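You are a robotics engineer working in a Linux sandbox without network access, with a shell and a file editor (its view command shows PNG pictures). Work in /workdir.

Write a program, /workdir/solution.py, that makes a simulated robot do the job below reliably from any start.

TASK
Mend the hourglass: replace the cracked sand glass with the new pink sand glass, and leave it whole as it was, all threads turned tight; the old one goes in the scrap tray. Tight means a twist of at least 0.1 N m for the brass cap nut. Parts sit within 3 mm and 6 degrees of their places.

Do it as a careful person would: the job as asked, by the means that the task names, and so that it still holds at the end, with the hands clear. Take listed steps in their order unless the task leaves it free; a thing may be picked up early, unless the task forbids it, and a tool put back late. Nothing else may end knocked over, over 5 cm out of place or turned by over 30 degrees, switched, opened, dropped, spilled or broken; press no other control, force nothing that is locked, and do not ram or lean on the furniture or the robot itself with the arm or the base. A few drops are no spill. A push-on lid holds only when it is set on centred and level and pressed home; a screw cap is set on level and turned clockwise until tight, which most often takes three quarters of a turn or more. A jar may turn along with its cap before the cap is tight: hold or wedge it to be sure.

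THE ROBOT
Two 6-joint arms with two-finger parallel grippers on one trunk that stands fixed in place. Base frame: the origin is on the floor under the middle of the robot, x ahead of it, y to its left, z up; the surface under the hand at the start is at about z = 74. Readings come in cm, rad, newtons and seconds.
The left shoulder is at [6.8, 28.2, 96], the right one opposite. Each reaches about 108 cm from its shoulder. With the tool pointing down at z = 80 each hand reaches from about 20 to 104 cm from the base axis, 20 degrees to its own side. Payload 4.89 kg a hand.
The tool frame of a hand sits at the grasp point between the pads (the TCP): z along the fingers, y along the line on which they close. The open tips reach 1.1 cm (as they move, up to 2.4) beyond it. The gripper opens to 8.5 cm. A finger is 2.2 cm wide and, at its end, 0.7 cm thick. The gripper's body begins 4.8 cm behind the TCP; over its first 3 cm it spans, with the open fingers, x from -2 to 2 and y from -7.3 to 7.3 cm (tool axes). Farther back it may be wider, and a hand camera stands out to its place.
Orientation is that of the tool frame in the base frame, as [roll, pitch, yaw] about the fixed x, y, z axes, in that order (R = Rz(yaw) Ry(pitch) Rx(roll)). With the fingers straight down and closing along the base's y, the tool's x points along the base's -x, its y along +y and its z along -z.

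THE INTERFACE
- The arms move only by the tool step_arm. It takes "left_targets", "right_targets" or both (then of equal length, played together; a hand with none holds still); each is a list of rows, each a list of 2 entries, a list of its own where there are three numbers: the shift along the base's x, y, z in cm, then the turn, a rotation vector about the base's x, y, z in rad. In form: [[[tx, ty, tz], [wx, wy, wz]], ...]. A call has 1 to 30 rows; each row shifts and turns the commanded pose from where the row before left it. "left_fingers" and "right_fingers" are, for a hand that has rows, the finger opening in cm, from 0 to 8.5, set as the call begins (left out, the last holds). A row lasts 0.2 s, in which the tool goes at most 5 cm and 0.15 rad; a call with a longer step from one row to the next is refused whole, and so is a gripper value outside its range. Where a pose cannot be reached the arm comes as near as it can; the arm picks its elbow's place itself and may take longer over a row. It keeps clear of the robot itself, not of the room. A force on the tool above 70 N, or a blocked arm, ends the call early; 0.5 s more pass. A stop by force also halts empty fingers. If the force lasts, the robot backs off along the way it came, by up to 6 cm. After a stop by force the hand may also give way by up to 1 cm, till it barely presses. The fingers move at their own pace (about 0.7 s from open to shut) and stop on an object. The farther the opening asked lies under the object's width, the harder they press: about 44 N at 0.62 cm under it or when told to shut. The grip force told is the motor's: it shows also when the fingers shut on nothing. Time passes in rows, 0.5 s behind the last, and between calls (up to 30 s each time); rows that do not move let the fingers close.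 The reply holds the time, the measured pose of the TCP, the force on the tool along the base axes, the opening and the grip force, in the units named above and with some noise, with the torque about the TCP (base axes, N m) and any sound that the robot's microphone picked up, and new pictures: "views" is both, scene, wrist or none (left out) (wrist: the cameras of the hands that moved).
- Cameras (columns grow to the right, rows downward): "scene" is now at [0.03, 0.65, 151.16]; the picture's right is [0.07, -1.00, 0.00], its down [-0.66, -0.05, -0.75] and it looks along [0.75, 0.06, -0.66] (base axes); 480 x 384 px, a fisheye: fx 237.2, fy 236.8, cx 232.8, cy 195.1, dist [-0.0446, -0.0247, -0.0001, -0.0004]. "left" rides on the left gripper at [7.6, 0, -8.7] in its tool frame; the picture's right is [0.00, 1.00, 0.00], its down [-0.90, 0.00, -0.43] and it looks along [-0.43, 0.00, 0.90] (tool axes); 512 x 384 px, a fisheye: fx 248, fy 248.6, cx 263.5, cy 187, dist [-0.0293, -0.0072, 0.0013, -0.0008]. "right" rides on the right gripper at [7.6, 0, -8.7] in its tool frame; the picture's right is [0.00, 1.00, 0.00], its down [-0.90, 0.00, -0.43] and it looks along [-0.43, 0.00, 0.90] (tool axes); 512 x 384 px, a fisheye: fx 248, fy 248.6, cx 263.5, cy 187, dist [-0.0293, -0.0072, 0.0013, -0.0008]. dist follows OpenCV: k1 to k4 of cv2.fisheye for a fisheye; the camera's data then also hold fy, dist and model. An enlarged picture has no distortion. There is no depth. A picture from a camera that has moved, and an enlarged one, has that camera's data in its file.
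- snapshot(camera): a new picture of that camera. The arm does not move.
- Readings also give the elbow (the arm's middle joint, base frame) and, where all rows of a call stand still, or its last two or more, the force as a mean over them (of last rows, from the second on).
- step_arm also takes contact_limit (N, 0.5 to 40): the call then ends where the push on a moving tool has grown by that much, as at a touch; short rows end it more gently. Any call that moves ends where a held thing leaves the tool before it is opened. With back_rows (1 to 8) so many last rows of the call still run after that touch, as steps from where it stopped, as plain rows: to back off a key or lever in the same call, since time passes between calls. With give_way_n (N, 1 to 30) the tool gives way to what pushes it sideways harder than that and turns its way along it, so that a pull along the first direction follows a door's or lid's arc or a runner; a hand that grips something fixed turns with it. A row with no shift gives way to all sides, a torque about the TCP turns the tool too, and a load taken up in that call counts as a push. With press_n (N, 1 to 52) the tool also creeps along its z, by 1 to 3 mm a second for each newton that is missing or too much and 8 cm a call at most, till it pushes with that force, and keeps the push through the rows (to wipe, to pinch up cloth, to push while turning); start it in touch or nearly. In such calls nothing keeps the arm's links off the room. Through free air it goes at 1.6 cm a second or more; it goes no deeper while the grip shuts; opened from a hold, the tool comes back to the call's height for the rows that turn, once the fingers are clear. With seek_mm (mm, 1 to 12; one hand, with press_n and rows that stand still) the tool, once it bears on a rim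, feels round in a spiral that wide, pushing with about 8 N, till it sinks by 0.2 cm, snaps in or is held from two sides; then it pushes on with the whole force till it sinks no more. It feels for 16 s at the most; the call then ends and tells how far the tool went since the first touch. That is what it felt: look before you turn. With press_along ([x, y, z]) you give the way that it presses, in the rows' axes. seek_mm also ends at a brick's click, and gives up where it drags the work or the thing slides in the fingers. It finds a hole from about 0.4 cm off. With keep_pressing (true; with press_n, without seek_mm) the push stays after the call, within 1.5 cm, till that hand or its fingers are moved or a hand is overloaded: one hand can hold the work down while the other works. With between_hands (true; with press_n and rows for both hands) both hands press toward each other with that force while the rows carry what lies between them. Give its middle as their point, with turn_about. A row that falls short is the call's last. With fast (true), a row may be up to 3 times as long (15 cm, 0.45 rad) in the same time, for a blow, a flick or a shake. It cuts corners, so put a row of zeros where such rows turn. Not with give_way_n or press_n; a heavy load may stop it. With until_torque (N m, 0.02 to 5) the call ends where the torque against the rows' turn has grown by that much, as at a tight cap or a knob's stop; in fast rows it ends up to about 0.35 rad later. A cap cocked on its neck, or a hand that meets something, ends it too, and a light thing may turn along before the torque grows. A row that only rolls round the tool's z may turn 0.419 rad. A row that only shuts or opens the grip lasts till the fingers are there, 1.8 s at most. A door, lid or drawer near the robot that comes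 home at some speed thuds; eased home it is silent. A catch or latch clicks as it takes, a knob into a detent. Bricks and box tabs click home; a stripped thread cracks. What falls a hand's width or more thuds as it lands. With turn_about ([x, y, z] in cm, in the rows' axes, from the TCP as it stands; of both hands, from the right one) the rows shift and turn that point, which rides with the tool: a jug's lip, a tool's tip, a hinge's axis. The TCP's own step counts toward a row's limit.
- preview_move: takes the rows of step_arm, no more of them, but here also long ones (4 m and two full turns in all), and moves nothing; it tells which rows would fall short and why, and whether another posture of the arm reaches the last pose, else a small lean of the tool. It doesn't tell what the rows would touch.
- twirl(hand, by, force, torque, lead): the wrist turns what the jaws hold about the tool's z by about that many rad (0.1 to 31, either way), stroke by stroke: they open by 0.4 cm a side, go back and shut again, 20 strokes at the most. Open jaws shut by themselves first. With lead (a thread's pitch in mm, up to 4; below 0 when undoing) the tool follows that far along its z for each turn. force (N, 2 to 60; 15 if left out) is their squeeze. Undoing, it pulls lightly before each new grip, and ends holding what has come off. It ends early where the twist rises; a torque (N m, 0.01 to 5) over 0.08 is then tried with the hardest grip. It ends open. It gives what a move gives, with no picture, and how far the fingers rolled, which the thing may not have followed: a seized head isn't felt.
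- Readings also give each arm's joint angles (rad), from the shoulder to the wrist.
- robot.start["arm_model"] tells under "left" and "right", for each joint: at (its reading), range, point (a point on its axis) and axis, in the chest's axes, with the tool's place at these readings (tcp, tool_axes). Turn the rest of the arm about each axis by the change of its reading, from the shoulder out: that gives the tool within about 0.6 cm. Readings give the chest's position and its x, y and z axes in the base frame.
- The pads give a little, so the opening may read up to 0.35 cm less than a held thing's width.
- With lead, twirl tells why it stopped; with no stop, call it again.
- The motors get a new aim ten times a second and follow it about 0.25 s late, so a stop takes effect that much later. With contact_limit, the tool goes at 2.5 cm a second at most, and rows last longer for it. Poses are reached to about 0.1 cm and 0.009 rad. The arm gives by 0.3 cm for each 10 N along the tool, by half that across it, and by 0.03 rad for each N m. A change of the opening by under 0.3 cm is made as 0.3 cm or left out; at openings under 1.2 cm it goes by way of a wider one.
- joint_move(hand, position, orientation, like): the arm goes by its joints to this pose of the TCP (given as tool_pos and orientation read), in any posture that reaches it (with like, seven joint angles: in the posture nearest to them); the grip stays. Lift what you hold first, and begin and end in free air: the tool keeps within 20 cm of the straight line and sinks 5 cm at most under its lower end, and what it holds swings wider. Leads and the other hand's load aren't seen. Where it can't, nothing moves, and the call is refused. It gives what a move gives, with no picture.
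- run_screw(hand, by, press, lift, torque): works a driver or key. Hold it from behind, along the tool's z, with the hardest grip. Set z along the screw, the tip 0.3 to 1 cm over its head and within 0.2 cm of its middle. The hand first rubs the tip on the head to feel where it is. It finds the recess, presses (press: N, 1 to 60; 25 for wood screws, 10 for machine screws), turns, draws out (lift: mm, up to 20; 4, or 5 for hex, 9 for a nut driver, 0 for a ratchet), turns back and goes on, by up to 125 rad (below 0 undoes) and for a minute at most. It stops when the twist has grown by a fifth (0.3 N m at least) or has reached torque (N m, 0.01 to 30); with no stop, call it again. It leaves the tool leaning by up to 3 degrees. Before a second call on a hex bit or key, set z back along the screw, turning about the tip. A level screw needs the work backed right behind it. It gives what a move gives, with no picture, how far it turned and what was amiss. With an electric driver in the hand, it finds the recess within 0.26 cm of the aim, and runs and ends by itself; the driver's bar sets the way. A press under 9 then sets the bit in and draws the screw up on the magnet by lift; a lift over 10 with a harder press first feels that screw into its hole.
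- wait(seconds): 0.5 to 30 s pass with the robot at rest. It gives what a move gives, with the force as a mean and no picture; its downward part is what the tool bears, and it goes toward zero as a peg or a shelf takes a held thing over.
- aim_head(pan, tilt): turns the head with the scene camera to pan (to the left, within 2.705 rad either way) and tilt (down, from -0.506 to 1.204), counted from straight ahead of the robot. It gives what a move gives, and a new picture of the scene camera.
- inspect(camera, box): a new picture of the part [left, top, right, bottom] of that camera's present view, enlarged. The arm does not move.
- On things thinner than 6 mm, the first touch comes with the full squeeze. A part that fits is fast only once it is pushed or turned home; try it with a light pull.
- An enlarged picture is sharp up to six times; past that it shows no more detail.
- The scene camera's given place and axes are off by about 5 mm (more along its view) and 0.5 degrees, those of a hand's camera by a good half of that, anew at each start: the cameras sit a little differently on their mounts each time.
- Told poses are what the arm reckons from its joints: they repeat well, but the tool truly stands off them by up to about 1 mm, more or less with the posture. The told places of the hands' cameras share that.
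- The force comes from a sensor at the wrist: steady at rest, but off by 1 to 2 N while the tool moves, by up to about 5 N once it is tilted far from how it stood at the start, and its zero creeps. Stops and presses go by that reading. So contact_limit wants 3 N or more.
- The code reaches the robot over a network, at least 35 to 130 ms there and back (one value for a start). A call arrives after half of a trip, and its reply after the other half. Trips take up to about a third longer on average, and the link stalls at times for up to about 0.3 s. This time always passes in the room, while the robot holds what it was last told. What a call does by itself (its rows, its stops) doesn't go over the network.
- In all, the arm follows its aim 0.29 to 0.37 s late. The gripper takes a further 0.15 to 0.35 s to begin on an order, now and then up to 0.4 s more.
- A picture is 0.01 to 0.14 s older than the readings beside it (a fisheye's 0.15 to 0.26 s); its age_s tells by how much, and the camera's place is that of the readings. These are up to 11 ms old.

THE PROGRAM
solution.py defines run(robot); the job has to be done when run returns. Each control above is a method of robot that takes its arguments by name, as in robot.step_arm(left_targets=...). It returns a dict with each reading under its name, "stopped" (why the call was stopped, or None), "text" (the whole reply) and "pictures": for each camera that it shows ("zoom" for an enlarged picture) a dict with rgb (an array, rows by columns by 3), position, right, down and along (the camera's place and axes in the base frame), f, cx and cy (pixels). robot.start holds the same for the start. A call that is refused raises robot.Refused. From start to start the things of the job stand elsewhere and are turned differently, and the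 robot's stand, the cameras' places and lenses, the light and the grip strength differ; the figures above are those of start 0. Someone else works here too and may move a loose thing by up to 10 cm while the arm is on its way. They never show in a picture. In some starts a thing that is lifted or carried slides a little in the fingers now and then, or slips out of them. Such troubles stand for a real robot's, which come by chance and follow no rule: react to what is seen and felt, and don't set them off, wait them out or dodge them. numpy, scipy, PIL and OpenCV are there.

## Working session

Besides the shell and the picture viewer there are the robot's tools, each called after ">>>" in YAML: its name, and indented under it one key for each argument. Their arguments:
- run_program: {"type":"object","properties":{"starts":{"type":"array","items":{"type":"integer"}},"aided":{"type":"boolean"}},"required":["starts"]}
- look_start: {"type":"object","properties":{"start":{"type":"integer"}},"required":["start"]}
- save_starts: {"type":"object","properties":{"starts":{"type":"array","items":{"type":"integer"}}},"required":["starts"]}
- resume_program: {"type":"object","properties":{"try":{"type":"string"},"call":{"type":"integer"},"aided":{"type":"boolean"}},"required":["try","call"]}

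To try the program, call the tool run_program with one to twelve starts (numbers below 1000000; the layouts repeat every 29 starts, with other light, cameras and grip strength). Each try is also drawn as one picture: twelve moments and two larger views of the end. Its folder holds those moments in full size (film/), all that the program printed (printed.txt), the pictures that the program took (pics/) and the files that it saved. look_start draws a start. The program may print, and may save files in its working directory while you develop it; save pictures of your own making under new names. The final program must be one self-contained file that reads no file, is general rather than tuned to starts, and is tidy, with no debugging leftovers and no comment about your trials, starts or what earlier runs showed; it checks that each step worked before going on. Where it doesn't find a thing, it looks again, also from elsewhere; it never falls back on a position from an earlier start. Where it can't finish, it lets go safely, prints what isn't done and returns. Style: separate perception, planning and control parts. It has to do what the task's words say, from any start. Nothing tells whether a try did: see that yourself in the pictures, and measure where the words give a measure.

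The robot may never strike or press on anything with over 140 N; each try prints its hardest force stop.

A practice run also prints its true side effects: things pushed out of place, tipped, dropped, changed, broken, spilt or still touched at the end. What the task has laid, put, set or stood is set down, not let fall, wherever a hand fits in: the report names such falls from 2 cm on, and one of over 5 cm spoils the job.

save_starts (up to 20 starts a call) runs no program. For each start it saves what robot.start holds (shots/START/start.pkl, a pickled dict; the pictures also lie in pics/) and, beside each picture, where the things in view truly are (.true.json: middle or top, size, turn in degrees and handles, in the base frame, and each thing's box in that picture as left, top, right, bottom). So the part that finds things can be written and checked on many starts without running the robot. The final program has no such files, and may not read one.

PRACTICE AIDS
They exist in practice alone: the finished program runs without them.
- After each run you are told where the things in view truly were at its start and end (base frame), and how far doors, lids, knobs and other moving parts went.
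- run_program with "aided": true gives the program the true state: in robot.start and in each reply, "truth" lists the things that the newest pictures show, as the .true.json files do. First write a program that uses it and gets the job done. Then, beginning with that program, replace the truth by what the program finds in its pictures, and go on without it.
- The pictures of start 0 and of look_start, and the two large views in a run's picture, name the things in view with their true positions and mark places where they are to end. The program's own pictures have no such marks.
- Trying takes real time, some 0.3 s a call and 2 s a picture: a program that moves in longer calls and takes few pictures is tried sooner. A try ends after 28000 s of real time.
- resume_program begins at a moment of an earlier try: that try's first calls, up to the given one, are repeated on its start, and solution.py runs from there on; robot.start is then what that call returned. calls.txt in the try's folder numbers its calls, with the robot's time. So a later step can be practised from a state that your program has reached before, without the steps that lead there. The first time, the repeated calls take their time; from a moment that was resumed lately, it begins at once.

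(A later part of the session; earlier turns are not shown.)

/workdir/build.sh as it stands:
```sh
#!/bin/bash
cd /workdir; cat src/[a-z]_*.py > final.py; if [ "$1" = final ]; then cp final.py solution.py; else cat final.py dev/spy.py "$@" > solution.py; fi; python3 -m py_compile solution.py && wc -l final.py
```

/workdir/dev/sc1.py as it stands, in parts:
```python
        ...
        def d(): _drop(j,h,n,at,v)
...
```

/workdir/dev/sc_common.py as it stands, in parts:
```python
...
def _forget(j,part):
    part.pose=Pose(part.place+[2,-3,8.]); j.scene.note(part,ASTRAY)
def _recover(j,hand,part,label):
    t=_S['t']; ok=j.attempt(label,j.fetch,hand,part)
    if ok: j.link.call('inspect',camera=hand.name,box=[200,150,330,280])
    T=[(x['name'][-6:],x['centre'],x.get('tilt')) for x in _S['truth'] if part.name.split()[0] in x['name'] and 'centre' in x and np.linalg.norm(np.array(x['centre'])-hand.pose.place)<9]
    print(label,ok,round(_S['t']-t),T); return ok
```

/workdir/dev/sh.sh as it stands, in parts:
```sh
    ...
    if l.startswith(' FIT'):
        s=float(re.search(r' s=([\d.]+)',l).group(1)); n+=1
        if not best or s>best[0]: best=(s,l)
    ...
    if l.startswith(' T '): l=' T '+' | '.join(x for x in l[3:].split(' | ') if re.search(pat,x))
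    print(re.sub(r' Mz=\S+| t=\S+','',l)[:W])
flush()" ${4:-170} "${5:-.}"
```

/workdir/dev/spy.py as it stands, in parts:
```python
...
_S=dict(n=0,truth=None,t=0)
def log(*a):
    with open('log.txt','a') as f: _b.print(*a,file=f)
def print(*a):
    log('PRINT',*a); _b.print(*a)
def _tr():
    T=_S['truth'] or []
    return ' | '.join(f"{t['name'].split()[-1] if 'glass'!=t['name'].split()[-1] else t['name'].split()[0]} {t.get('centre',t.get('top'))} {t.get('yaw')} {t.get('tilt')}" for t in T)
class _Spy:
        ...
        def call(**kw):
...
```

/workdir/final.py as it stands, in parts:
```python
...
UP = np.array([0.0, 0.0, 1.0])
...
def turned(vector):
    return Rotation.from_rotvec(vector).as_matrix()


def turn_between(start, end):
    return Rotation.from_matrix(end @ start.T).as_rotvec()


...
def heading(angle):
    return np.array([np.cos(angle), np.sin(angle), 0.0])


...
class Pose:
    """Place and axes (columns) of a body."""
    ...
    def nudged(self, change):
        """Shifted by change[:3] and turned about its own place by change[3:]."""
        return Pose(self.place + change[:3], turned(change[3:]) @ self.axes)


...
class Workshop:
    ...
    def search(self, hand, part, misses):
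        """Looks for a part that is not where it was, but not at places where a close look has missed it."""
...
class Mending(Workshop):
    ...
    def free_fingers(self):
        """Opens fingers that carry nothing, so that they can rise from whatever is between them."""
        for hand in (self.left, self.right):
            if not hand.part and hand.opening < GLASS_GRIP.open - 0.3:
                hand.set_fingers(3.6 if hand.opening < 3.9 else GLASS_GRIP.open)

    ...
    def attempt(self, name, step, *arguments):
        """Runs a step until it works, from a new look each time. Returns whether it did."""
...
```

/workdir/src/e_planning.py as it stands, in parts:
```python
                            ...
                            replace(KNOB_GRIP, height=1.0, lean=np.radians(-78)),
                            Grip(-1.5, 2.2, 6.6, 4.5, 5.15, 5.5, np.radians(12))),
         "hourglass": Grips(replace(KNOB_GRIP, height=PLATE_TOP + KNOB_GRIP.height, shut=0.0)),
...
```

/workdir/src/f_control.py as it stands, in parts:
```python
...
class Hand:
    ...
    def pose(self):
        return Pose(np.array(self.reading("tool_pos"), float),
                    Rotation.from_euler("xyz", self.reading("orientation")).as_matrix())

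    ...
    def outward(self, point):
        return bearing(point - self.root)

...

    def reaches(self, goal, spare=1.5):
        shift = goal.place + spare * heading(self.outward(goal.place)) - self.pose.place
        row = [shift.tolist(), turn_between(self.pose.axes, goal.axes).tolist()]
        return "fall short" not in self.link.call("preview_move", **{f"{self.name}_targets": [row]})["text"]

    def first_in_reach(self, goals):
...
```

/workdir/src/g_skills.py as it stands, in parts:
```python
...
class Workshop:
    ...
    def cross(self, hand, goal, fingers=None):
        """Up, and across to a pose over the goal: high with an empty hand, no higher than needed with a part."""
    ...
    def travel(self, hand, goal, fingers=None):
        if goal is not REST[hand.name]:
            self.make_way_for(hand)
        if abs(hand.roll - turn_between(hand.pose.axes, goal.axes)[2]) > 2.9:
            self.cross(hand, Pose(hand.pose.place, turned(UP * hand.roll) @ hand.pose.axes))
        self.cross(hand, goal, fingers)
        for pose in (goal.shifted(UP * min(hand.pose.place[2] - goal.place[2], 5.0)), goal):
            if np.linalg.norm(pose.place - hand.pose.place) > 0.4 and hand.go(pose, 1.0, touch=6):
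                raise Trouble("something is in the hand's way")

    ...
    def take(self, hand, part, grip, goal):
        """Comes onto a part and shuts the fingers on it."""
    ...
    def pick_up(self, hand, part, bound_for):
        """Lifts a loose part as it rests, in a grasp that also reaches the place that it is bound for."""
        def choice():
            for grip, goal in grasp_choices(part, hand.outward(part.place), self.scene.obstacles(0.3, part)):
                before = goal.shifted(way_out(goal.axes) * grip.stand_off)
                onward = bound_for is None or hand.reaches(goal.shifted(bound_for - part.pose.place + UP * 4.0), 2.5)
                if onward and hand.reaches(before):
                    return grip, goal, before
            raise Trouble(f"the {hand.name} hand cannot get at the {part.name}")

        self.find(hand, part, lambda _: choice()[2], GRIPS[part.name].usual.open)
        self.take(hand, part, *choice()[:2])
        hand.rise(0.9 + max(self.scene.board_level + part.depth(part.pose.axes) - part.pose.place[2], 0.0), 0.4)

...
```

```bash
cd /workdir && python - <<'E'
s=open('src/f_control.py').read()
s=s.replace('''    def reaches(self, goal, spare=1.5):
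        shift = goal.place + spare * heading(self.outward(goal.place)) - self.pose.place
        row = [shift.tolist(), turn_between(self.pose.axes, goal.axes).tolist()]
        return "fall short" not in self.link.call("preview_move", **{f"{self.name}_targets": [row]})["text"]
''','''    def unwinding(self, goal):
        """The turn to the middle of the wrist's range, if the direct turn to a goal would pass its end."""
        return UP * self.roll * (abs(self.roll - turn_between(self.pose.axes, goal.axes)[2]) > 2.9)

    def reaches(self, goal, spare=1.5):
        shift, first = goal.place + spare * heading(self.outward(goal.place)) - self.pose.place, self.unwinding(goal)
        rows = np.array([[np.zeros(3), first], [shift, turn_between(turned(first) @ self.pose.axes, goal.axes)]])
        return "fall short" not in self.link.call("preview_move", **{f"{self.name}_targets": rows.tolist()})["text"]
''')
open('src/f_control.py','w').write(s)
s=open('src/g_skills.py').read()
s=s.replace('''        if abs(hand.roll - turn_between(hand.pose.axes, goal.axes)[2]) > 2.9:
            self.cross(hand, Pose(hand.pose.place, turned(UP * hand.roll) @ hand.pose.axes))
''','''        if hand.unwinding(goal).any():
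            self.cross(hand, hand.pose.nudged(np.r_[np.zeros(3), hand.unwinding(goal)]))
''')
open('src/g_skills.py','w').write(s)
s=open('dev/spy.py').read()
s=s.replace('''def print(*a):
    log('PRINT',*a); _b.print(*a)''','''def print(*a):
    log('PRINT',*a)
    if a!=_S.get('last'): _b.print(*a)
    _S['last']=a''')
open('dev/spy.py','w').write(s)
E
python dev/res.py 025_start12 11 dev/sc1.py
```

```text
1784 final.py
screw nut 1 tight call 470
```

>>> resume_program:
  try: "025_start12"
  call: 470
  aided: true

```text
start 12: the program ran to its end; ended at 1281 s after 360 calls; force stops 0; side effects: hourglass nut1 is still touched; picture: runs/028_start12/film.png
truly, at the start (base frame, cm): hourglass frame middle [82.5, -1.7, 83.2], turned -88.0 degrees; pink sand glass middle [87.9, 11.6, 81.2], turned -88.0 degrees; hourglass end plate middle [82.5, -1.7, 90.7], turned -88.0 degrees; brass cap nut middle [87.2, -1.5, 91.9], turned -88.0 degrees; brass cap nut middle [80.0, 2.3, 91.9], turned -88.0 degrees; brass cap nut middle [80.3, -5.8, 91.9], turned -88.0 degrees; cracked sand glass middle [82.5, -1.7, 83.0], turned -88.0 degrees; scrap tray top [86.3, -21.5, 75.1], turned -88.0 degrees
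truly, at the end (base frame, cm): hourglass frame middle [63.4, -0.3, 82.5], turned -71.0 degrees; pink sand glass middle [63.5, -0.3, 82.3], turned -108.0 degrees; hourglass end plate middle [63.5, -0.4, 90.0], turned -71.0 degrees; brass cap nut middle [66.5, -1.4, 92.0], turned 126.0 degrees; brass cap nut middle [65.6, 25.0, 75.0], turned -159.0 degrees; brass cap nut middle [67.6, 18.5, 75.0], turned -143.0 degrees; cracked sand glass middle [84.7, -22.4, 81.6], turned -135.0 degrees; scrap tray top [86.3, -21.5, 75.1], turned -88.0 degrees; blue work board middle [85.5, -1.5, 74.3], turned -88.0 degrees; scrap tray middle [86.3, -21.5, 76.2], turned -88.0 degrees
inverted True 129 [('ap nut', [56.0, 37.4, 76.6], 0)]
Trouble in 'drop0': the fingers missed the cap nut.
drop0 True 44 [('ap nut', [64.8, 1.7, 92.1], 0)]
drop1 True 104 [('ap nut', [56.0, 37.5, 76.6], 0)]
drop2 True 40 [('ap nut', [60.2, 14.1, 76.6], 0)]
drop3 True 26 [('ap nut', [66.5, -1.4, 92.0], 1)]
```

```bash
cd /workdir; grep -n "PRINT\|LAID\|FLIPPED\|== STEP\|DROPPED" runs/028_start12/log.txt | head -40; grep -o "^\[[0-9]*\]" runs/028_start12/log.txt | tail -1; awk '/== STEP drop0/{f=1} /PRINT drop0/{f=0} f' runs/028_start12/log.txt | grep -v "FIT\|ZOOM" | sed 's/hourglass.*|//; s/ Mz=\S*//' | cut -c1-200 | head -60
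```

```text
1:== STEP prep 0
63:LAID
131:FLIPPED
132:== STEP inverted 900.7
256:PRINT inverted True 129 [('ap nut', [56.0, 37.4, 76.6], 0)]
257:== STEP drop 1030.1
267:DROPPED the cap nut has left the fingers
268:== STEP drop0 1041.2
298:PRINT Trouble in 'drop0': the fingers missed the cap nut.
300:== STEP drop0 1068.6
318:PRINT drop0 True 44 [('ap nut', [64.8, 1.7, 92.1], 0)]
319:== STEP drop 1085.2
330:DROPPED the cap nut has left the fingers
331:== STEP drop1 1095.5
432:PRINT drop1 True 104 [('ap nut', [56.0, 37.5, 76.6], 0)]
433:== STEP drop 1199.8
442:DROPPED the cap nut has left the fingers
443:== STEP drop2 1206.9
493:PRINT drop2 True 40 [('ap nut', [60.2, 14.1, 76.6], 0)]
494:== STEP drop 1247.0
503:DROPPED the cap nut has left the fingers
504:== STEP drop3 1254.7
535:PRINT drop3 True 26 [('ap nut', [66.5, -1.4, 92.0], 1)]
[360]
== STEP drop0 1041.2
[198] travel.cross.go l t=1044.8 p=[64.82, 1.71, 99.02] tilt=[ 5. -2.] q6=0.316 F=[-0.6, 0.3, -0.7] w=3.8 g=0.0  
[199] travel.cross.go l t=1046.3 p=[57.3, 6.78, 109.99] tilt=[-1.  2.] q6=-0.213 F=[-0.2, 0.3, -0.3] w=8.53 g=0.1  
   T frame [63.3, -0.3, 82.5] -70.0 0 | pink [63.3, -0.3, 82.3] -107.0 0 | plate [63.3, -0.3, 90.0] -70.0 0 | nut [64.8, 1.7, 91.2] -130.0 0 | nut [65.6, 25.0, 75.0] -159.0 0 | nut [67.6, 18.5, 75.0] 
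[203] travel.cross.go l t=1051.8 p=[64.66, 1.58, 99.12] tilt=[48. 86.] q6=1.496 F=[-0.7, 0.5, -0.5] w=3.2 g=0.0  
[204] find.travel.go l t=1053.1 p=[64.65, 1.6, 97.59] tilt=[48. 85.] q6=1.492 F=[-0.9, 0.1, -0.1] w=3.2 g=0.1  
   T frame [63.3, -0.3, 82.5] -70.0 0 | pink [63.3, -0.3, 82.3] -107.0 0 | plate [63.3, -0.3, 90.0] -70.0 0 | nut [64.8, 1.7, 91.2] -130.0 0 | nut [65.6, 25.0, 75.0] -159.0 0 | nut [67.6, 18.5, 75.0] 
[208] pick_up.take.go l t=1062.8 p=[64.72, 1.74, 97.46] tilt=[-25.  60.] q6=3.061 F=[-1.2, 0.2, -0.4] w=3.2 g=0.1  EXTRA ['left hand out of reach, approached as far as the arm can: row 13 (row 13: joi
[209] pick_up.take.go l t=1063.6 p=[64.74, 1.87, 97.46] tilt=[-25.  60.] q6=3.06 F=[-1.3, 0.6, -0.4] w=3.2 g=0.0  EXTRA ['left hand out of reach, approached as far as the arm can: row 1 (row 1: joint 
[210] take.settle.go l t=1064.5 p=[64.76, 1.93, 97.37] tilt=[-27.  51.] q6=3.054 F=[-0.6, -0.2, -0.6] w=3.2 g=0.0  EXTRA ['left hand out of reach, approached as far as the arm can: row 1 (row 1: joint
[211] take.settle.go l t=1065.3 p=[64.77, 1.95, 97.38] tilt=[-27.  51.] q6=3.054 F=[-0.6, 0.3, -0.6] w=3.2 g=0.0  EXTRA ['left hand out of reach, approached as far as the arm can: row 1 (row 1: joint 
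[212] take.settle.go l t=1066.1 p=[64.79, 2.05, 97.39] tilt=[-28.  51.] q6=3.061 F=[-0.7, -0.2, -0.9] w=3.2 g=0.1  EXTRA ['left hand out of reach, approached as far as the arm can: row 1 (row 1: joint
[213] take.close_on.set_fingers l t=1067.4 p=[64.79, 2.05, 97.39] tilt=[-28.  51.] q6=3.061 F=[-0.8, -0.1, -0.5] w=1.73 g=0.0  
TB close_on < take < pick_up < fetch < st
PRINT Trouble in 'drop0': the fingers missed the cap nut.
[214] _recover.free_fingers.set_fingers l t=1068.6 p=[64.79, 2.05, 97.39] tilt=[-28.  51.] q6=3.061 F=[-1.0, 0.4, -0.9] w=3.6 g=0.1  
== STEP drop0 1068.6
[216] travel.cross.go l t=1073.7 p=[64.83, 2.04, 97.35] tilt=[ 31. -46.] q6=-0.019 F=[-0.4, 0.4, -0.1] w=3.6 g=0.1  
[217] travel.cross.go l t=1077.2 p=[64.7, 1.7, 97.5] tilt=[2. 5.] q6=-1.84 F=[-0.9, 0.4, -0.6] w=3.2 g=0.0  
   T frame [63.3, -0.3, 82.5] -70.0 0 | pink [63.3, -0.3, 82.3] -107.0 0 | plate [63.3, -0.3, 90.0] -70.0 0 | nut [64.8, 1.7, 91.2] -130.0 0 | nut [65.6, 25.0, 75.0] -159.0 0 | nut [67.6, 18.5, 75.0] 
[221] pick_up.take.go l t=1079.3 p=[64.7, 1.71, 97.49] tilt=[-1. -4.] q6=-1.84 F=[-0.8, 0.1, -0.1] w=3.2 g=0.0  
[222] pick_up.take.go l t=1081.9 p=[64.83, 1.79, 92.99] tilt=[-1. -4.] q6=-1.841 F=[-0.8, 0.0, 0.1] w=3.2 g=0.0  
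[223] take.settle.go l t=1082.8 p=[64.79, 1.66, 92.98] tilt=[2. 5.] q6=-1.838 F=[-0.9, 0.5, -0.5] w=3.2 g=0.1  
[224] take.close_on.set_fingers l t=1084.0 p=[64.79, 1.66, 92.97] tilt=[2. 5.] q6=-1.838 F=[-0.9, 0.5, -0.4] w=2.08 g=16.9  
[225] pick_up.rise.go l t=1085.2 p=[64.77, 1.65, 93.89] tilt=[2. 5.] q6=-1.838 F=[-0.7, 0.1, -1.1] w=2.08 g=17.0  
   T frame [63.3, -0.3, 82.5] -70.0 0 | pink [63.3, -0.3, 82.3] -107.0 0 | plate [63.3, -0.3, 90.0] -70.0 0 | nut [64.8, 1.7, 92.1] -130.0 0 | nut [65.6, 25.0, 75.0] -159.0 0 | nut [67.6, 18.5, 75.0] 
   HOLD cap nut shift [ 0.16 -0.01  0.04] turn [ 0.22  0.05 -0.07] at [ 0.15 -0.05  1.61]
   T frame [63.3, -0.3, 82.5] -70.0 0 | pink [63.3, -0.3, 82.3] -107.0 0 | plate [63.3, -0.3, 90.0] -70.0 0 | nut [64.8, 1.7, 92.1] -130.0 0 | nut [65.6, 25.0, 75.0] -159.0 0 | nut [67.6, 18.5, 75.0] 
```

```bash
cd /workdir && python - <<'E'
s=open('src/g_skills.py').read()
s=s.replace('''        self.take(hand, part, *choice()[:2])
''','''        grip, goal, before = choice()
        if np.linalg.norm(turn_between(hand.pose.axes, goal.axes)) > 0.4:
            self.travel(hand, before)
        self.take(hand, part, grip, goal)
''')
open('src/g_skills.py','w').write(s)
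s=open('dev/sc_common.py').read()
s=s.replace("if part.name.split()[0] in x['name']","if part.name.split()[0] in x['name']").replace("<9]","<12]")
open('dev/sc_common.py','w').write(s)
E
cat dev/sc_common.py - > dev/sc2.py <<'E'
def scenario(j,steps):
    h=j.left; n=j.scene.plate
    j.attempt('off',j.take_out,h,n)
    def once(f,*a):
        try: f(*a)
        except Trouble as t: print('prep',t); log('TB',' < '.join(f.name for f in _tb.extract_tb(_s.exc_info()[2])[::-1])); j.free_fingers()
    once(_lay,j,h,n); _forget(j,n); _recover(j,h,n,'rim')
    once(_lay,j,h,n,True); _forget(j,n); _recover(j,h,n,'inverted')
E
python dev/res.py 025_start12 11 dev/sc2.py
```

```text
1787 final.py
screw nut 1 tight call 470
```

>>> resume_program:
  try: "025_start12"
  call: 470
  aided: true

```text
start 12: the program ran to its end; ended at 1447 s after 295 calls; force stops 0; side effects: hourglass lid is still touched; picture: runs/029_start12/film.png
truly, at the start (base frame, cm): hourglass frame middle [82.5, -1.7, 83.2], turned -88.0 degrees; pink sand glass middle [87.9, 11.6, 81.2], turned -88.0 degrees; hourglass end plate middle [82.5, -1.7, 90.7], turned -88.0 degrees; brass cap nut middle [87.2, -1.5, 91.9], turned -88.0 degrees; brass cap nut middle [80.0, 2.3, 91.9], turned -88.0 degrees; brass cap nut middle [80.3, -5.8, 91.9], turned -88.0 degrees; cracked sand glass middle [82.5, -1.7, 83.0], turned -88.0 degrees; scrap tray top [86.3, -21.5, 75.1], turned -88.0 degrees
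truly, at the end (base frame, cm): hourglass frame middle [63.3, -0.3, 82.5], turned -70.0 degrees; pink sand glass middle [63.3, -0.3, 82.3], turned -107.0 degrees; hourglass end plate middle [55.5, 33.0, 77.3], turned -9.0 degrees; brass cap nut middle [67.1, 31.5, 75.0], turned -152.0 degrees; brass cap nut middle [65.6, 25.0, 75.0], turned -159.0 degrees; brass cap nut middle [67.6, 18.5, 75.0], turned -143.0 degrees; cracked sand glass middle [84.7, -22.4, 81.6], turned -135.0 degrees; scrap tray top [86.3, -21.5, 75.1], turned -88.0 degrees
rim True 122 [(' plate', [55.5, 32.9, 77.4], 0)]
Trouble in 'inverted': the fingers missed the end plate.
Trouble in 'inverted': the end plate has left the fingers.
inverted True 343 [(' plate', [55.5, 33.0, 77.3], 0)]
```

```bash
cd /workdir; grep -n "PRINT\|LAID\|FLIPPED\|== STEP\|DROPPED" runs/029_start12/log.txt | head -40; cat > dev/sec.sh <<'E'
#!/bin/bash
# sec.sh RUN 'from regex' 'to regex' truthregex [width]
awk -v a="$2" -v b="$3" '$0~a{f=1} f{print} f&&$0~b{exit}' runs/$1/log.txt | grep -v ZOOM | python -c "
import sys,re
best=None;n=0;W=int(sys.argv[1]);pat=sys.argv[2];last=None
def flush():
    global best,n
    if best: print(f'({n})',re.sub(r' +',' ',best[1].strip())[:W])
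    best=None;n=0
for l in sys.stdin:
    l=l.rstrip()
    if l.startswith('   FIT'):
        s=float(re.search(r' s=([\d.]+)',l).group(1)); n+=1
        if not best or s>best[0]: best=(s,l)
        continue
    flush()
    if l.startswith('   T '): l=' T '+' | '.join(x for x in l[5:].split(' | ') if re.search(pat,x))
    l=re.sub(r' Mz=\S+| t=\S+','',l).replace(', ',','); print(re.sub(r' +',' ',l)[:W])
flush()" ${5:-150} "${4:-.}"
E
chmod +x dev/sec.sh; dev/sec.sh 029_start12 'STEP inverted' 'PRINT inverted' plate
```

```text
1:== STEP off 0
86:LAID
87:== STEP rim 829.5
178:PRINT rim True 122 [(' plate', [55.5, 32.9, 77.4], 0)]
243:LAID
335:FLIPPED
336:== STEP inverted 1102.4
390:PRINT Trouble in 'inverted': the fingers missed the end plate.
392:== STEP inverted 1195.2
426:PRINT Trouble in 'inverted': the end plate has left the fingers.
428:== STEP inverted 1232.5
612:PRINT inverted True 343 [(' plate', [55.5, 33.0, 77.3], 0)]
== STEP inverted 1102.4
[168] travel.cross.go l p=[54.44,33.54,99.1] tilt=[200. -97.] q6=-0.634 F=[-0.2,0.3,-0.1] w=6.6 g=0.1
[169] travel.cross.go l p=[48.66,32.11,109.98] tilt=[-4. -3.] q6=-0.314 F=[-0.5,-0.2,-0.9] w=8.53 g=0.1
 T plate [55.6,33.0,75.7] -7.0 180
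(24) FIT plate [55.49 33. 75.62] yaw 168.0 tilt 180.0 d=[ 0.27 -0.15 -0.01] s=0.68 err= w=8.53 plate:0.88 ring:0.46
[173] travel.cross.go l p=[55.08,33.12,99.09] tilt=[201. -40.] q6=-0.3 F=[-0.6,0.3,1.2] w=3.65 g=0.2
[174] find.travel.go l p=[55.1,33.13,89.77] tilt=[205. -32.] q6=-0.297 F=[-0.7,0.3,1.2] w=3.65 g=0.0
[175] find.travel.go l p=[55.07,33.08,84.79] tilt=[204. -41.] q6=-0.298 F=[0.1,0.9,0.5] w=3.65 g=0.1
 T plate [55.6,33.0,75.7] -7.0 180
(16) FIT plate [55.62 32.86 76.47] yaw 144.4 tilt 1.8 d=[-0.13 0.13 0.54] s=0.43 err= w=3.65 hole0:0.05 hole1:0.68 hole2:0.25 knob:0.10 plate:0.71
[179] pick_up.take.go l p=[54.94,33.08,83.73] tilt=[206. -31.] q6=-0.288 F=[-0.4,0.6,0.8] w=6.65 g=0.1
[180] pick_up.take.go l p=[54.96,33.1,79.31] tilt=[203. -40.] q6=-0.3 F=[0.6,0.1,0.6] w=6.65 g=0.0
[181] take.close_on.set_fingers l p=[54.98,33.09,79.65] tilt=[207. -42.] q6=-0.302 F=[-1.2,1.2,7.9] w=4.47 g=4.3
TB close_on < take < pick_up < fetch < st
PRINT Trouble in 'inverted': the fingers missed the end plate.
[182] _recover.free_fingers.set_fingers l p=[54.92,33.08,79.58] tilt=[205. -42.] q6=-0.3 F=[-0.2,0.3,0.3] w=5.92 g=0.0
== STEP inverted 1195.2
[184] travel.cross.go l p=[54.92,33.07,81.36] tilt=[205. -42.] q6=-0.3 F=[0.2,0.4,0.2] w=5.92 g=0.0
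[185] travel.cross.go l p=[54.96,33.1,84.77] tilt=[207. -35.] q6=-0.298 F=[-0.1,0.4,0.6] w=3.6 g=0.2
 T plate [56.2,32.8,75.7] -9.0 180
(16) FIT plate [56.22 32.8 76.61] yaw 21.2 tilt 1.0 d=[-0.16 0.21 0.68] s=0.40 err= w=3.6 hole0:0.18 hole1:0.65 hole2:0.48 knob:0.05 plate:0.57
[189] pick_up.take.go l p=[55.7,32.91,83.77] tilt=[201. -43.] q6=-0.295 F=[-0.7,0.1,0.3] w=6.6 g=0.1
[190] pick_up.take.go l p=[55.78,32.92,79.24] tilt=[204. -34.] q6=-0.293 F=[-0.8,0.1,0.8] w=6.6 g=0.1
[191] take.settle.go l p=[55.67,32.91,79.27] tilt=[205. -34.] q6=-0.293 F=[-0.3,0.1,0.4] w=6.6 g=0.0
[192] take.close_on.set_fingers l p=[55.66,32.91,79.31] tilt=[205. -34.] q6=-0.293 F=[-0.5,0.0,1.0] w=5.2 g=32.6
[193] pick_up.rise.go l p=[55.7,32.9,80.89] tilt=[205. -34.] q6=-0.293 F=[-0.3,0.6,-0.6] w=5.2 g=32.5
 T plate [56.3,32.8,77.3] -9.0 180
(2) FIT plate [56.24 32.76 77.12] yaw 168.0 tilt 179.6 d=[ 0.03 -0.03 -0.09] s=0.49 err= w=5.2 plate:0.61 ring:0.36
 HOLD end plate shift [ 0. -0.07 0.11] turn [-0.29 0.2 -0.01] at [-0.05 -0.09 2.35]
[197] travel.cross.go l p=[55.69,32.86,85.82] tilt=[205. -34.] q6=-0.291 F=[-0.7,0.6,-1.1] w=5.2 g=32.4
[198] travel.cross.go l p=[56.66,32.44,85.71] tilt=[-226. 113.] q6=-0.258 F=[-1.6,-0.3,-1.2] w=4.65 g=0.0 STOP stopped in row 4 (left hand): the held 
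TB check_grip < play < go < cross < travel < set_down < turn_over < fetch < st
PRINT Trouble in 'inverted': the end plate has left the fingers.
[199] _recover.free_fingers.set_fingers l p=[56.64,32.44,85.72] tilt=[-225. 112.] q6=-0.258 F=[-1.7,-0.1,-1.0] w=5.92 g=0.2
== STEP inverted 1232.5
[200] travel.cross.go l p=[56.62,32.44,99.02] tilt=[-225. 112.] q6=-0.258 F=[-1.4,-0.6,-1.5] w=5.92 g=0.0
[201] travel.cross.go l p=[46.75,34.46,110.05] tilt=[ 2. -2.] q6=-0.33 F=[-0.6,0.4,-0.6] w=8.53 g=0.2
 T plate [54.4,35.2,75.7] -34.0 180
(24) FIT plate [54.32 35.12 75.62] yaw 30.1 tilt 180.0 d=[ 0.05 0.1 -0.01] s=0.68 err= w=8.53 plate:0.88 ring:0.45
[205] travel.cross.go l p=[53.76,35.14,99.06] tilt=[206. -27.] q6=-0.304 F=[-0.6,0.1,0.3] w=3.55 g=0.0
[206] find.travel.go l p=[53.93,35.12,89.81] tilt=[210. -26.] q6=-0.304 F=[-0.2,0.3,0.8] w=3.55 g=0.1
[207] find.travel.go l p=[53.94,35.17,84.7] tilt=[206. -35.] q6=-0.309 F=[-0.5,0.5,0.8] w=3.55 g=0.1
 T plate [54.4,35.2,75.7] -34.0 180
(16) FIT plate [54.49 35.03 76.45] yaw -3.3 tilt 1.4 d=[-0.18 0.26 0.52] s=0.43 err= w=3.55 hole0:0.23 hole1:0.07 hole2:0.78 knob:0.08 plate:0.69
[211] pick_up.take.go l p=[53.87,35.32,83.75] tilt=[208. -27.] q6=-0.318 F=[-0.1,0.6,0.5] w=6.55 g=0.1
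[212] pick_up.take.go l p=[53.98,35.18,79.25] tilt=[207. -27.] q6=-0.304 F=[-0.4,0.8,0.7] w=6.55 g=0.0
[213] take.close_on.set_fingers l p=[53.99,35.18,79.26] tilt=[207. -27.] q6=-0.304 F=[-0.3,1.1,0.7] w=5.2 g=33.8
[214] pick_up.rise.go l p=[53.98,35.18,80.84] tilt=[207. -27.] q6=-0.304 F=[-0.3,0.8,-1.1] w=5.2 g=33.0
 T plate [54.4,35.1,77.3] -34.0 180
(2) FIT plate [54.34 35.07 77.09] yaw -92.9 tilt 179.2 d=[-0.05 -0.07 -0.12] s=0.51 err= w=5.2 plate:0.63 ring:0.39
 HOLD end plate shift [ 0.04 -0.13 0.13] turn [-0.59 0.16 0.06] at [ 0.08 -0.11 2.3 ]
[218] travel.cross.go l p=[54.02,35.19,85.6] tilt=[200. -32.] q6=-0.305 F=[0.2,1.0,-1.3] w=5.2 g=33.3
[219] travel.cross.go l p=[58.79,31.49,85.66] tilt=[-870. 446.] q6=-0.079 F=[-3.3,-0.2,-3.7] w=5.2 g=33.2
[220] set_down.travel.go l p=[58.78,31.39,81.61] tilt=[-871. 444.] q6=-0.079 F=[-3.4,-0.1,-3.1] w=5.2 g=33.2
 T plate [55.7,33.0,81.1] -116.0 91
(2) FIT plate [55.39 33. 81.08] yaw -117.0 tilt 90.6 d=[ 0.01 -0.01 -0.12] s=0.67 err= w=5.2 plate:0.83 ring:0.52
 HOLD end plate shift [0.01 0.04 0. ] turn [ 0.42 -0.65 -0.18] at [ 0.09 -0.08 2.31]
[223] turn_over.set_down.go l p=[58.81,31.39,81.16] tilt=[-868. 452.] q6=-0.079 F=[-3.4,0.1,-3.2] w=5.2 g=32.9
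[224] set_down.lower.go l p=[58.81,31.38,80.48] tilt=[-870. 450.] q6=-0.079 F=[-3.1,-0.5,-1.5] w=5.2 g=32.9 STOP stopped in row 8 (left hand): the for
[225] set_down.let_go.set_fingers l p=[58.81,31.38,80.48] tilt=[-870. 450.] q6=-0.079 F=[-3.1,-0.3,-1.7] w=6.6 g=0.0
[226] set_down.let_go.go l p=[63.54,28.95,81.6] tilt=[-868. 453.] q6=-0.073 F=[-4.0,0.3,-2.5] w=6.6 g=0.1
 T plate [55.3,32.3,79.9] -118.0 90
(16) FIT plate [55.04 32.27 79.93] yaw -117.8 tilt 90.0 d=[-0. -0.02 -0.08] s=0.57 err= w=6.6 plate:0.74 ring:0.37
[230] travel.cross.go l p=[63.56,28.96,99.03] tilt=[-868. 451.] q6=-0.075 F=[-3.3,-0.1,-2.4] w=6.6 g=0.0
[231] travel.cross.go l p=[55.59,31.99,99.06] tilt=[ -1. -13.] q6=1.014 F=[-1.0,0.2,-0.1] w=3.6 g=0.1
[232] find.travel.go l p=[55.63,31.95,96.74] tilt=[3. 4.] q6=1.021 F=[-0.9,0.5,-0.5] w=3.6 g=0.2
[233] find.travel.go l p=[55.54,31.97,91.81] tilt=[-1. -5.] q6=1.025 F=[-0.9,-0.3,0.3] w=3.6 g=0.1
 T plate [55.3,32.3,79.9] -118.0 90
(1) FIT plate [55.1 32.29 79.99] yaw -117.5 tilt 90.0 d=[ 0.06 0.02 -0.02] s=0.47 err= w=3.6 knob:0.41 plate:0.49 ring:0.46
[237] pick_up.take.go l p=[55.66,32.06,90.82] tilt=[0. 4.] q6=1.019 F=[-1.0,-0.2,-0.3] w=3.6 g=0.1
[238] pick_up.take.go l p=[55.69,32.06,86.32] tilt=[0. 4.] q6=1.028 F=[-1.0,-0.3,-0.1] w=3.6 g=0.1
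[239] take.settle.go l p=[55.57,32.03,86.33] tilt=[-3. -4.] q6=1.025 F=[-1.2,-0.1,-0.2] w=3.6 g=0.0
[240] take.settle.go l p=[55.64,31.99,86.31] tilt=[-2. -5.] q6=1.018 F=[-1.1,0.2,-0.2] w=3.6 g=0.1
[241] take.close_on.set_fingers l p=[55.63,31.98,86.32] tilt=[0. 4.] q6=1.021 F=[-0.9,-0.3,0.1] w=1.2 g=27.4
[242] pick_up.rise.go l p=[55.61,31.98,87.92] tilt=[0. 4.] q6=1.021 F=[-1.1,0.5,-1.9] w=1.2 g=26.6
 T plate [55.3,32.3,81.5] -117.0 90
(2) FIT plate [55.06 32.38 81.32] yaw -117.9 tilt 89.9 d=[-0.02 0.09 -0.29] s=0.80 err= w=1.2 knob:0.84 plate:0.75 ring:0.90
 HOLD end plate shift [-0.07 -0.09 0.27] turn [ 0.05 -0.04 0.08] at [-0.08 -0.09 6.58]
[246] travel.cross.go l p=[55.15,33.37,87.86] tilt=[-1. -1.] q6=-2.154 F=[-1.1,-0.1,-1.3] w=1.2 g=27.0
 T plate [55.5,33.1,81.5] 63.0 90
(2) FIT plate [55.46 32.91 81.26] yaw 64.1 tilt 90.3 d=[-0.1 -0.14 -0.02] s=0.75 err= w=1.2 knob:0.81 plate:0.70 ring:0.82
 HOLD end plate shift [-0.01 -0. 0.03] turn [ 0.07 0.02 -0.04] at [-0.09 -0.09 6.6 ]
[249] turn_over.set_down.go l p=[55.21,33.33,87.48] tilt=[ 7. -4.] q6=-2.152 F=[-0.7,-0.1,-1.3] w=1.2 g=27.1
[250] set_down.lower.go l p=[55.26,33.31,86.34] tilt=[-0. -2.] q6=-2.15 F=[-1.0,0.0,-0.2] w=1.2 g=26.6 STOP stopped in row 13 (left hand): the force o
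[251] set_down.let_go.set_fingers l p=[55.26,33.31,86.34] tilt=[-0. -2.] q6=-2.15 F=[-0.8,0.3,0.2] w=3.65 g=0.1
[252] set_down.let_go.go l p=[55.22,33.29,91.82] tilt=[-0. -2.] q6=-2.15 F=[-1.0,-0.2,-0.6] w=3.65 g=0.1
 T plate [55.5,33.0,79.9] 62.0 90
(1) FIT plate [55.57 32.98 79.99] yaw 62.3 tilt 90.0 d=[-0.1 -0. -0.02] s=0.48 err= w=3.65 knob:0.43 plate:0.47 ring:0.56
[256] travel.cross.go l p=[55.23,33.26,99.05] tilt=[ 1. -3.] q6=-2.15 F=[-1.1,0.0,-1.0] w=3.65 g=0.1
[257] travel.cross.go l p=[62.73,29.23,99.08] tilt=[-867. 452.] q6=-0.075 F=[-3.6,0.3,-2.9] w=3.65 g=0.1
[258] find.travel.go l p=[62.71,29.26,86.46] tilt=[-868. 450.] q6=-0.075 F=[-3.3,0.3,-1.8] w=3.65 g=0.1
[259] find.travel.go l p=[62.82,29.19,81.51] tilt=[-866. 458.] q6=-0.075 F=[-4.1,0.4,-2.0] w=3.65 g=0.1
 T plate [55.5,33.0,79.9] 62.0 90
(16) FIT plate [55.64 32.88 79.94] yaw -117.4 tilt 90.0 d=[ 0.16 -0.11 -0.07] s=0.48 err= w=3.65 hole0:0.56 hole1:0.46 hole2:0.45 knob:0.39 plate:0.53
[263] pick_up.take.go l p=[61.98,29.54,81.32] tilt=[-868. 450.] q6=-0.075 F=[-3.6,0.3,-2.8] w=3.65 g=0.0
[264] pick_up.take.go l p=[58.09,31.67,80.39] tilt=[-872. 442.] q6=-0.079 F=[-3.4,0.1,-2.5] w=3.65 g=0.0
[265] take.close_on.set_fingers l p=[58.08,31.65,80.41] tilt=[-872. 442.] q6=-0.08 F=[-3.3,-0.1,-2.4] w=2.05 g=33.4
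[266] pick_up.rise.go l p=[58.11,31.67,82.01] tilt=[-871. 444.] q6=-0.08 F=[-3.6,-0.1,-3.4] w=2.05 g=33.1
 T plate [55.5,33.0,81.5] 62.0 90
(2) FIT plate [55.58 32.86 81.51] yaw -118.5 tilt 90.1 d=[-0.1 -0.05 -0.1 ] s=0.64 err= w=2.05 hole0:0.79 hole1:0.63 hole2:0.54 knob:0.38 plate:0.77
 HOLD end plate shift [ 0.04 -0.06 0.06] turn [-0.45 0.15 -0.11] at [ 0.01 -0.07 1.84]
[270] travel.cross.go l p=[58.07,31.7,83.89] tilt=[-871. 444.] q6=-0.08 F=[-3.3,0.1,-3.9] w=2.05 g=33.4
[271] travel.cross.go l p=[55.25,33.3,83.93] tilt=[ 177. -110.] q6=-0.637 F=[-0.6,0.3,-0.8] w=2.05 g=32.8
[272] set_down.travel.go l p=[55.17,33.22,79.93] tilt=[ 184. -111.] q6=-0.637 F=[-0.3,0.7,0.1] w=2.05 g=33.3
 T plate [55.6,33.0,77.0] -10.0 0
(2) FIT plate [55.5 32.94 77.14] yaw -39.7 tilt 0.5 d=[ 0.03 -0.02 0. ] s=0.59 err= w=2.05 hole0:0.66 hole1:0.62 hole2:0.53 knob:0.33 plate:0.71
 HOLD end plate shift [-0.02 0. 0.01] turn [-0.26 -0.01 0.2 ] at [-0.01 -0.07 1.85]
[275] turn_over.set_down.go l p=[55.19,33.21,79.48] tilt=[ 177. -107.] q6=-0.623 F=[-0.7,0.0,-0.8] w=2.05 g=33.1
[276] set_down.lower.go l p=[55.17,33.36,78.67] tilt=[ 181. -115.] q6=-0.639 F=[-0.2,0.4,0.9] w=2.05 g=33.0 STOP stopped in row 9 (left hand): the for
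[277] set_down.let_go.set_fingers l p=[55.16,33.36,78.67] tilt=[ 181. -115.] q6=-0.639 F=[-0.2,0.4,0.7] w=3.65 g=0.0
[278] set_down.let_go.go l p=[55.16,33.37,84.2] tilt=[ 181. -115.] q6=-0.639 F=[-1.2,0.3,-0.3] w=3.65 g=0.0
 T plate [55.5,33.1,75.7] -9.0 0
(1) FIT plate [55.47 33.08 75.93] yaw -39.4 tilt 0.0 d=[-0.02 0. -0. ] s=0.60 err= w=3.65 hole0:0.61 hole1:0.60 hole2:0.57 knob:0.58 plate:0.62
[282] travel.cross.go l p=[55.43,33.05,84.05] tilt=[-3. 6.] q6=-0.26 F=[-1.0,0.1,-0.3] w=3.65 g=0.0
 T plate [55.5,33.1,75.7] -9.0 0
(1) FIT plate [55.45 33.07 75.93] yaw -39.4 tilt 0.0 d=[-0.02 -0.01 -0. ] s=0.65 err= w=3.65 hole0:0.50 hole1:0.58 hole2:0.55 knob:0.64 plate:0.76
[286] pick_up.take.go l p=[55.52,33.03,83.02] tilt=[-5. -6.] q6=-0.276 F=[-1.4,0.0,-0.4] w=3.65 g=0.0
[287] pick_up.take.go l p=[55.36,33.04,78.46] tilt=[3. 0.] q6=-0.274 F=[-1.0,0.1,-0.2] w=3.65 g=0.0
[288] take.settle.go l p=[55.48,33.01,78.58] tilt=[3. 0.] q6=-0.264 F=[-1.8,0.6,-0.2] w=3.65 g=0.0
[289] take.settle.go l p=[55.42,33.14,78.49] tilt=[-3. 2.] q6=-0.265 F=[-0.6,-0.2,-0.2] w=3.65 g=0.0
[290] take.settle.go l p=[55.48,33.0,78.57] tilt=[ 4. -1.] q6=-0.272 F=[-1.1,0.0,-0.4] w=3.65 g=0.0
[291] take.close_on.set_fingers l p=[55.45,33.0,78.57] tilt=[ 4. -1.] q6=-0.272 F=[-1.0,-0.4,-0.4] w=2.08 g=33.6
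[292] pick_up.rise.go l p=[55.45,33.01,80.14] tilt=[ 4. -1.] q6=-0.272 F=[-0.9,0.0,-1.8] w=2.08 g=33.3
 T plate [55.5,33.0,77.3] -9.0 0
(2) FIT plate [55.42 32.95 77.44] yaw -39.3 tilt 0.1 d=[-0.03 -0.14 -0.06] s=0.58 err= w=2.08 hole1:0.62 hole2:0.56 knob:0.45 plate:0.64
 HOLD end plate shift [-0. -0.13 0.04] turn [ 0.04 -0.04 -0.11] at [ 0.02 -0.06 1.88]
 T plate [55.5,33.0,77.3] -9.0 0
PRINT inverted True 343 [(' plate',[55.5,33.0,77.3],0)]
```

```bash
cd /workdir && grep -h "^END" runs/02[4-9]*/log.txt; sed -i 's/Grip(-1.5, 2.2, 6.6, 4.5, 5.15, 5.5, np.radians(12))/Grip(-1.5, 2.05, 6.6, 4.5, 5.15, 5.5, np.radians(12))/' src/e_planning.py; ls runs/029_start12/pics | wc -l; tail -3 runs/029_start12/calls.txt; uptime
```

```text
END 1499.2 125.341951577
END 1310.9 137.271513482
END 1409.3 132.141910923
END 1347.5 133.751948956
END 1079.3 22.088879984
END 1280.2 46.161506605
END 1445.8 370.647426057
106
763 1446.8 s wait
764 1446.9 s inspect
765 1447.0 s inspect
 10:26:34 up  7:41,  0 users,  load average: 0.07, 0.28, 0.24
```

```bash
cd /workdir && cat dev/sc_common.py - > dev/sc3.py <<'E'
def scenario(j,steps):
    h=j.left; s=j.scene; n=s.new_glass
    def once(f,*a):
        try: f(*a)
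        except Trouble as t: print('prep',t); log('TB',' < '.join(f.name for f in _tb.extract_tb(_s.exc_info()[2])[::-1])); j.free_fingers()
    j.attempt('off',j.take_plate_off)
    j.attempt('out',j.take_out,h,n)
    once(_lay,j,h,n); _forget(j,n); _recover(j,h,n,'pink lying')
    j.attempt('in',j.put_new_glass_in)
    h=j.right; n=s.old_glass
    once(_lay,j,h,n); _forget(j,n); _recover(j,h,n,'cracked lying')
    j.attempt('scrap',j.scrap_old_glass)
E
python dev/res.py 025_start12 11 dev/sc3.py
```

```text
1787 final.py
screw nut 1 tight call 470
```

>>> resume_program:
  try: "025_start12"
  call: 470
  aided: true

```text
start 12: the program ran to its end; ended at 1087 s after 188 calls; force stops 0; side effects: none; picture: runs/030_start12/film.png
truly, at the start (base frame, cm): hourglass frame middle [82.5, -1.7, 83.2], turned -88.0 degrees; pink sand glass middle [87.9, 11.6, 81.2], turned -88.0 degrees; hourglass end plate middle [82.5, -1.7, 90.7], turned -88.0 degrees; brass cap nut middle [87.2, -1.5, 91.9], turned -88.0 degrees; brass cap nut middle [80.0, 2.3, 91.9], turned -88.0 degrees; brass cap nut middle [80.3, -5.8, 91.9], turned -88.0 degrees; cracked sand glass middle [82.5, -1.7, 83.0], turned -88.0 degrees; scrap tray top [86.3, -21.5, 75.1], turned -88.0 degrees
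truly, at the end (base frame, cm): hourglass frame middle [63.3, -0.3, 82.5], turned -70.0 degrees; pink sand glass middle [63.3, -0.2, 82.3], turned -107.0 degrees; hourglass end plate middle [55.6, -18.1, 75.7], turned -84.0 degrees; brass cap nut middle [67.1, 31.5, 75.0], turned -152.0 degrees; brass cap nut middle [65.6, 25.0, 75.0], turned -159.0 degrees; brass cap nut middle [67.6, 18.5, 75.0], turned -143.0 degrees; cracked sand glass middle [84.9, -22.5, 81.6], turned -101.0 degrees; scrap tray top [86.3, -21.5, 75.1], turned -88.0 degrees
prep there is no room to stand the pink glass up
pink lying True 0 [(' glass', [63.3, -0.3, 98.5], 0)]
cracked lying True 118 [(' glass', [56.1, -37.0, 82.2], 0)]
```

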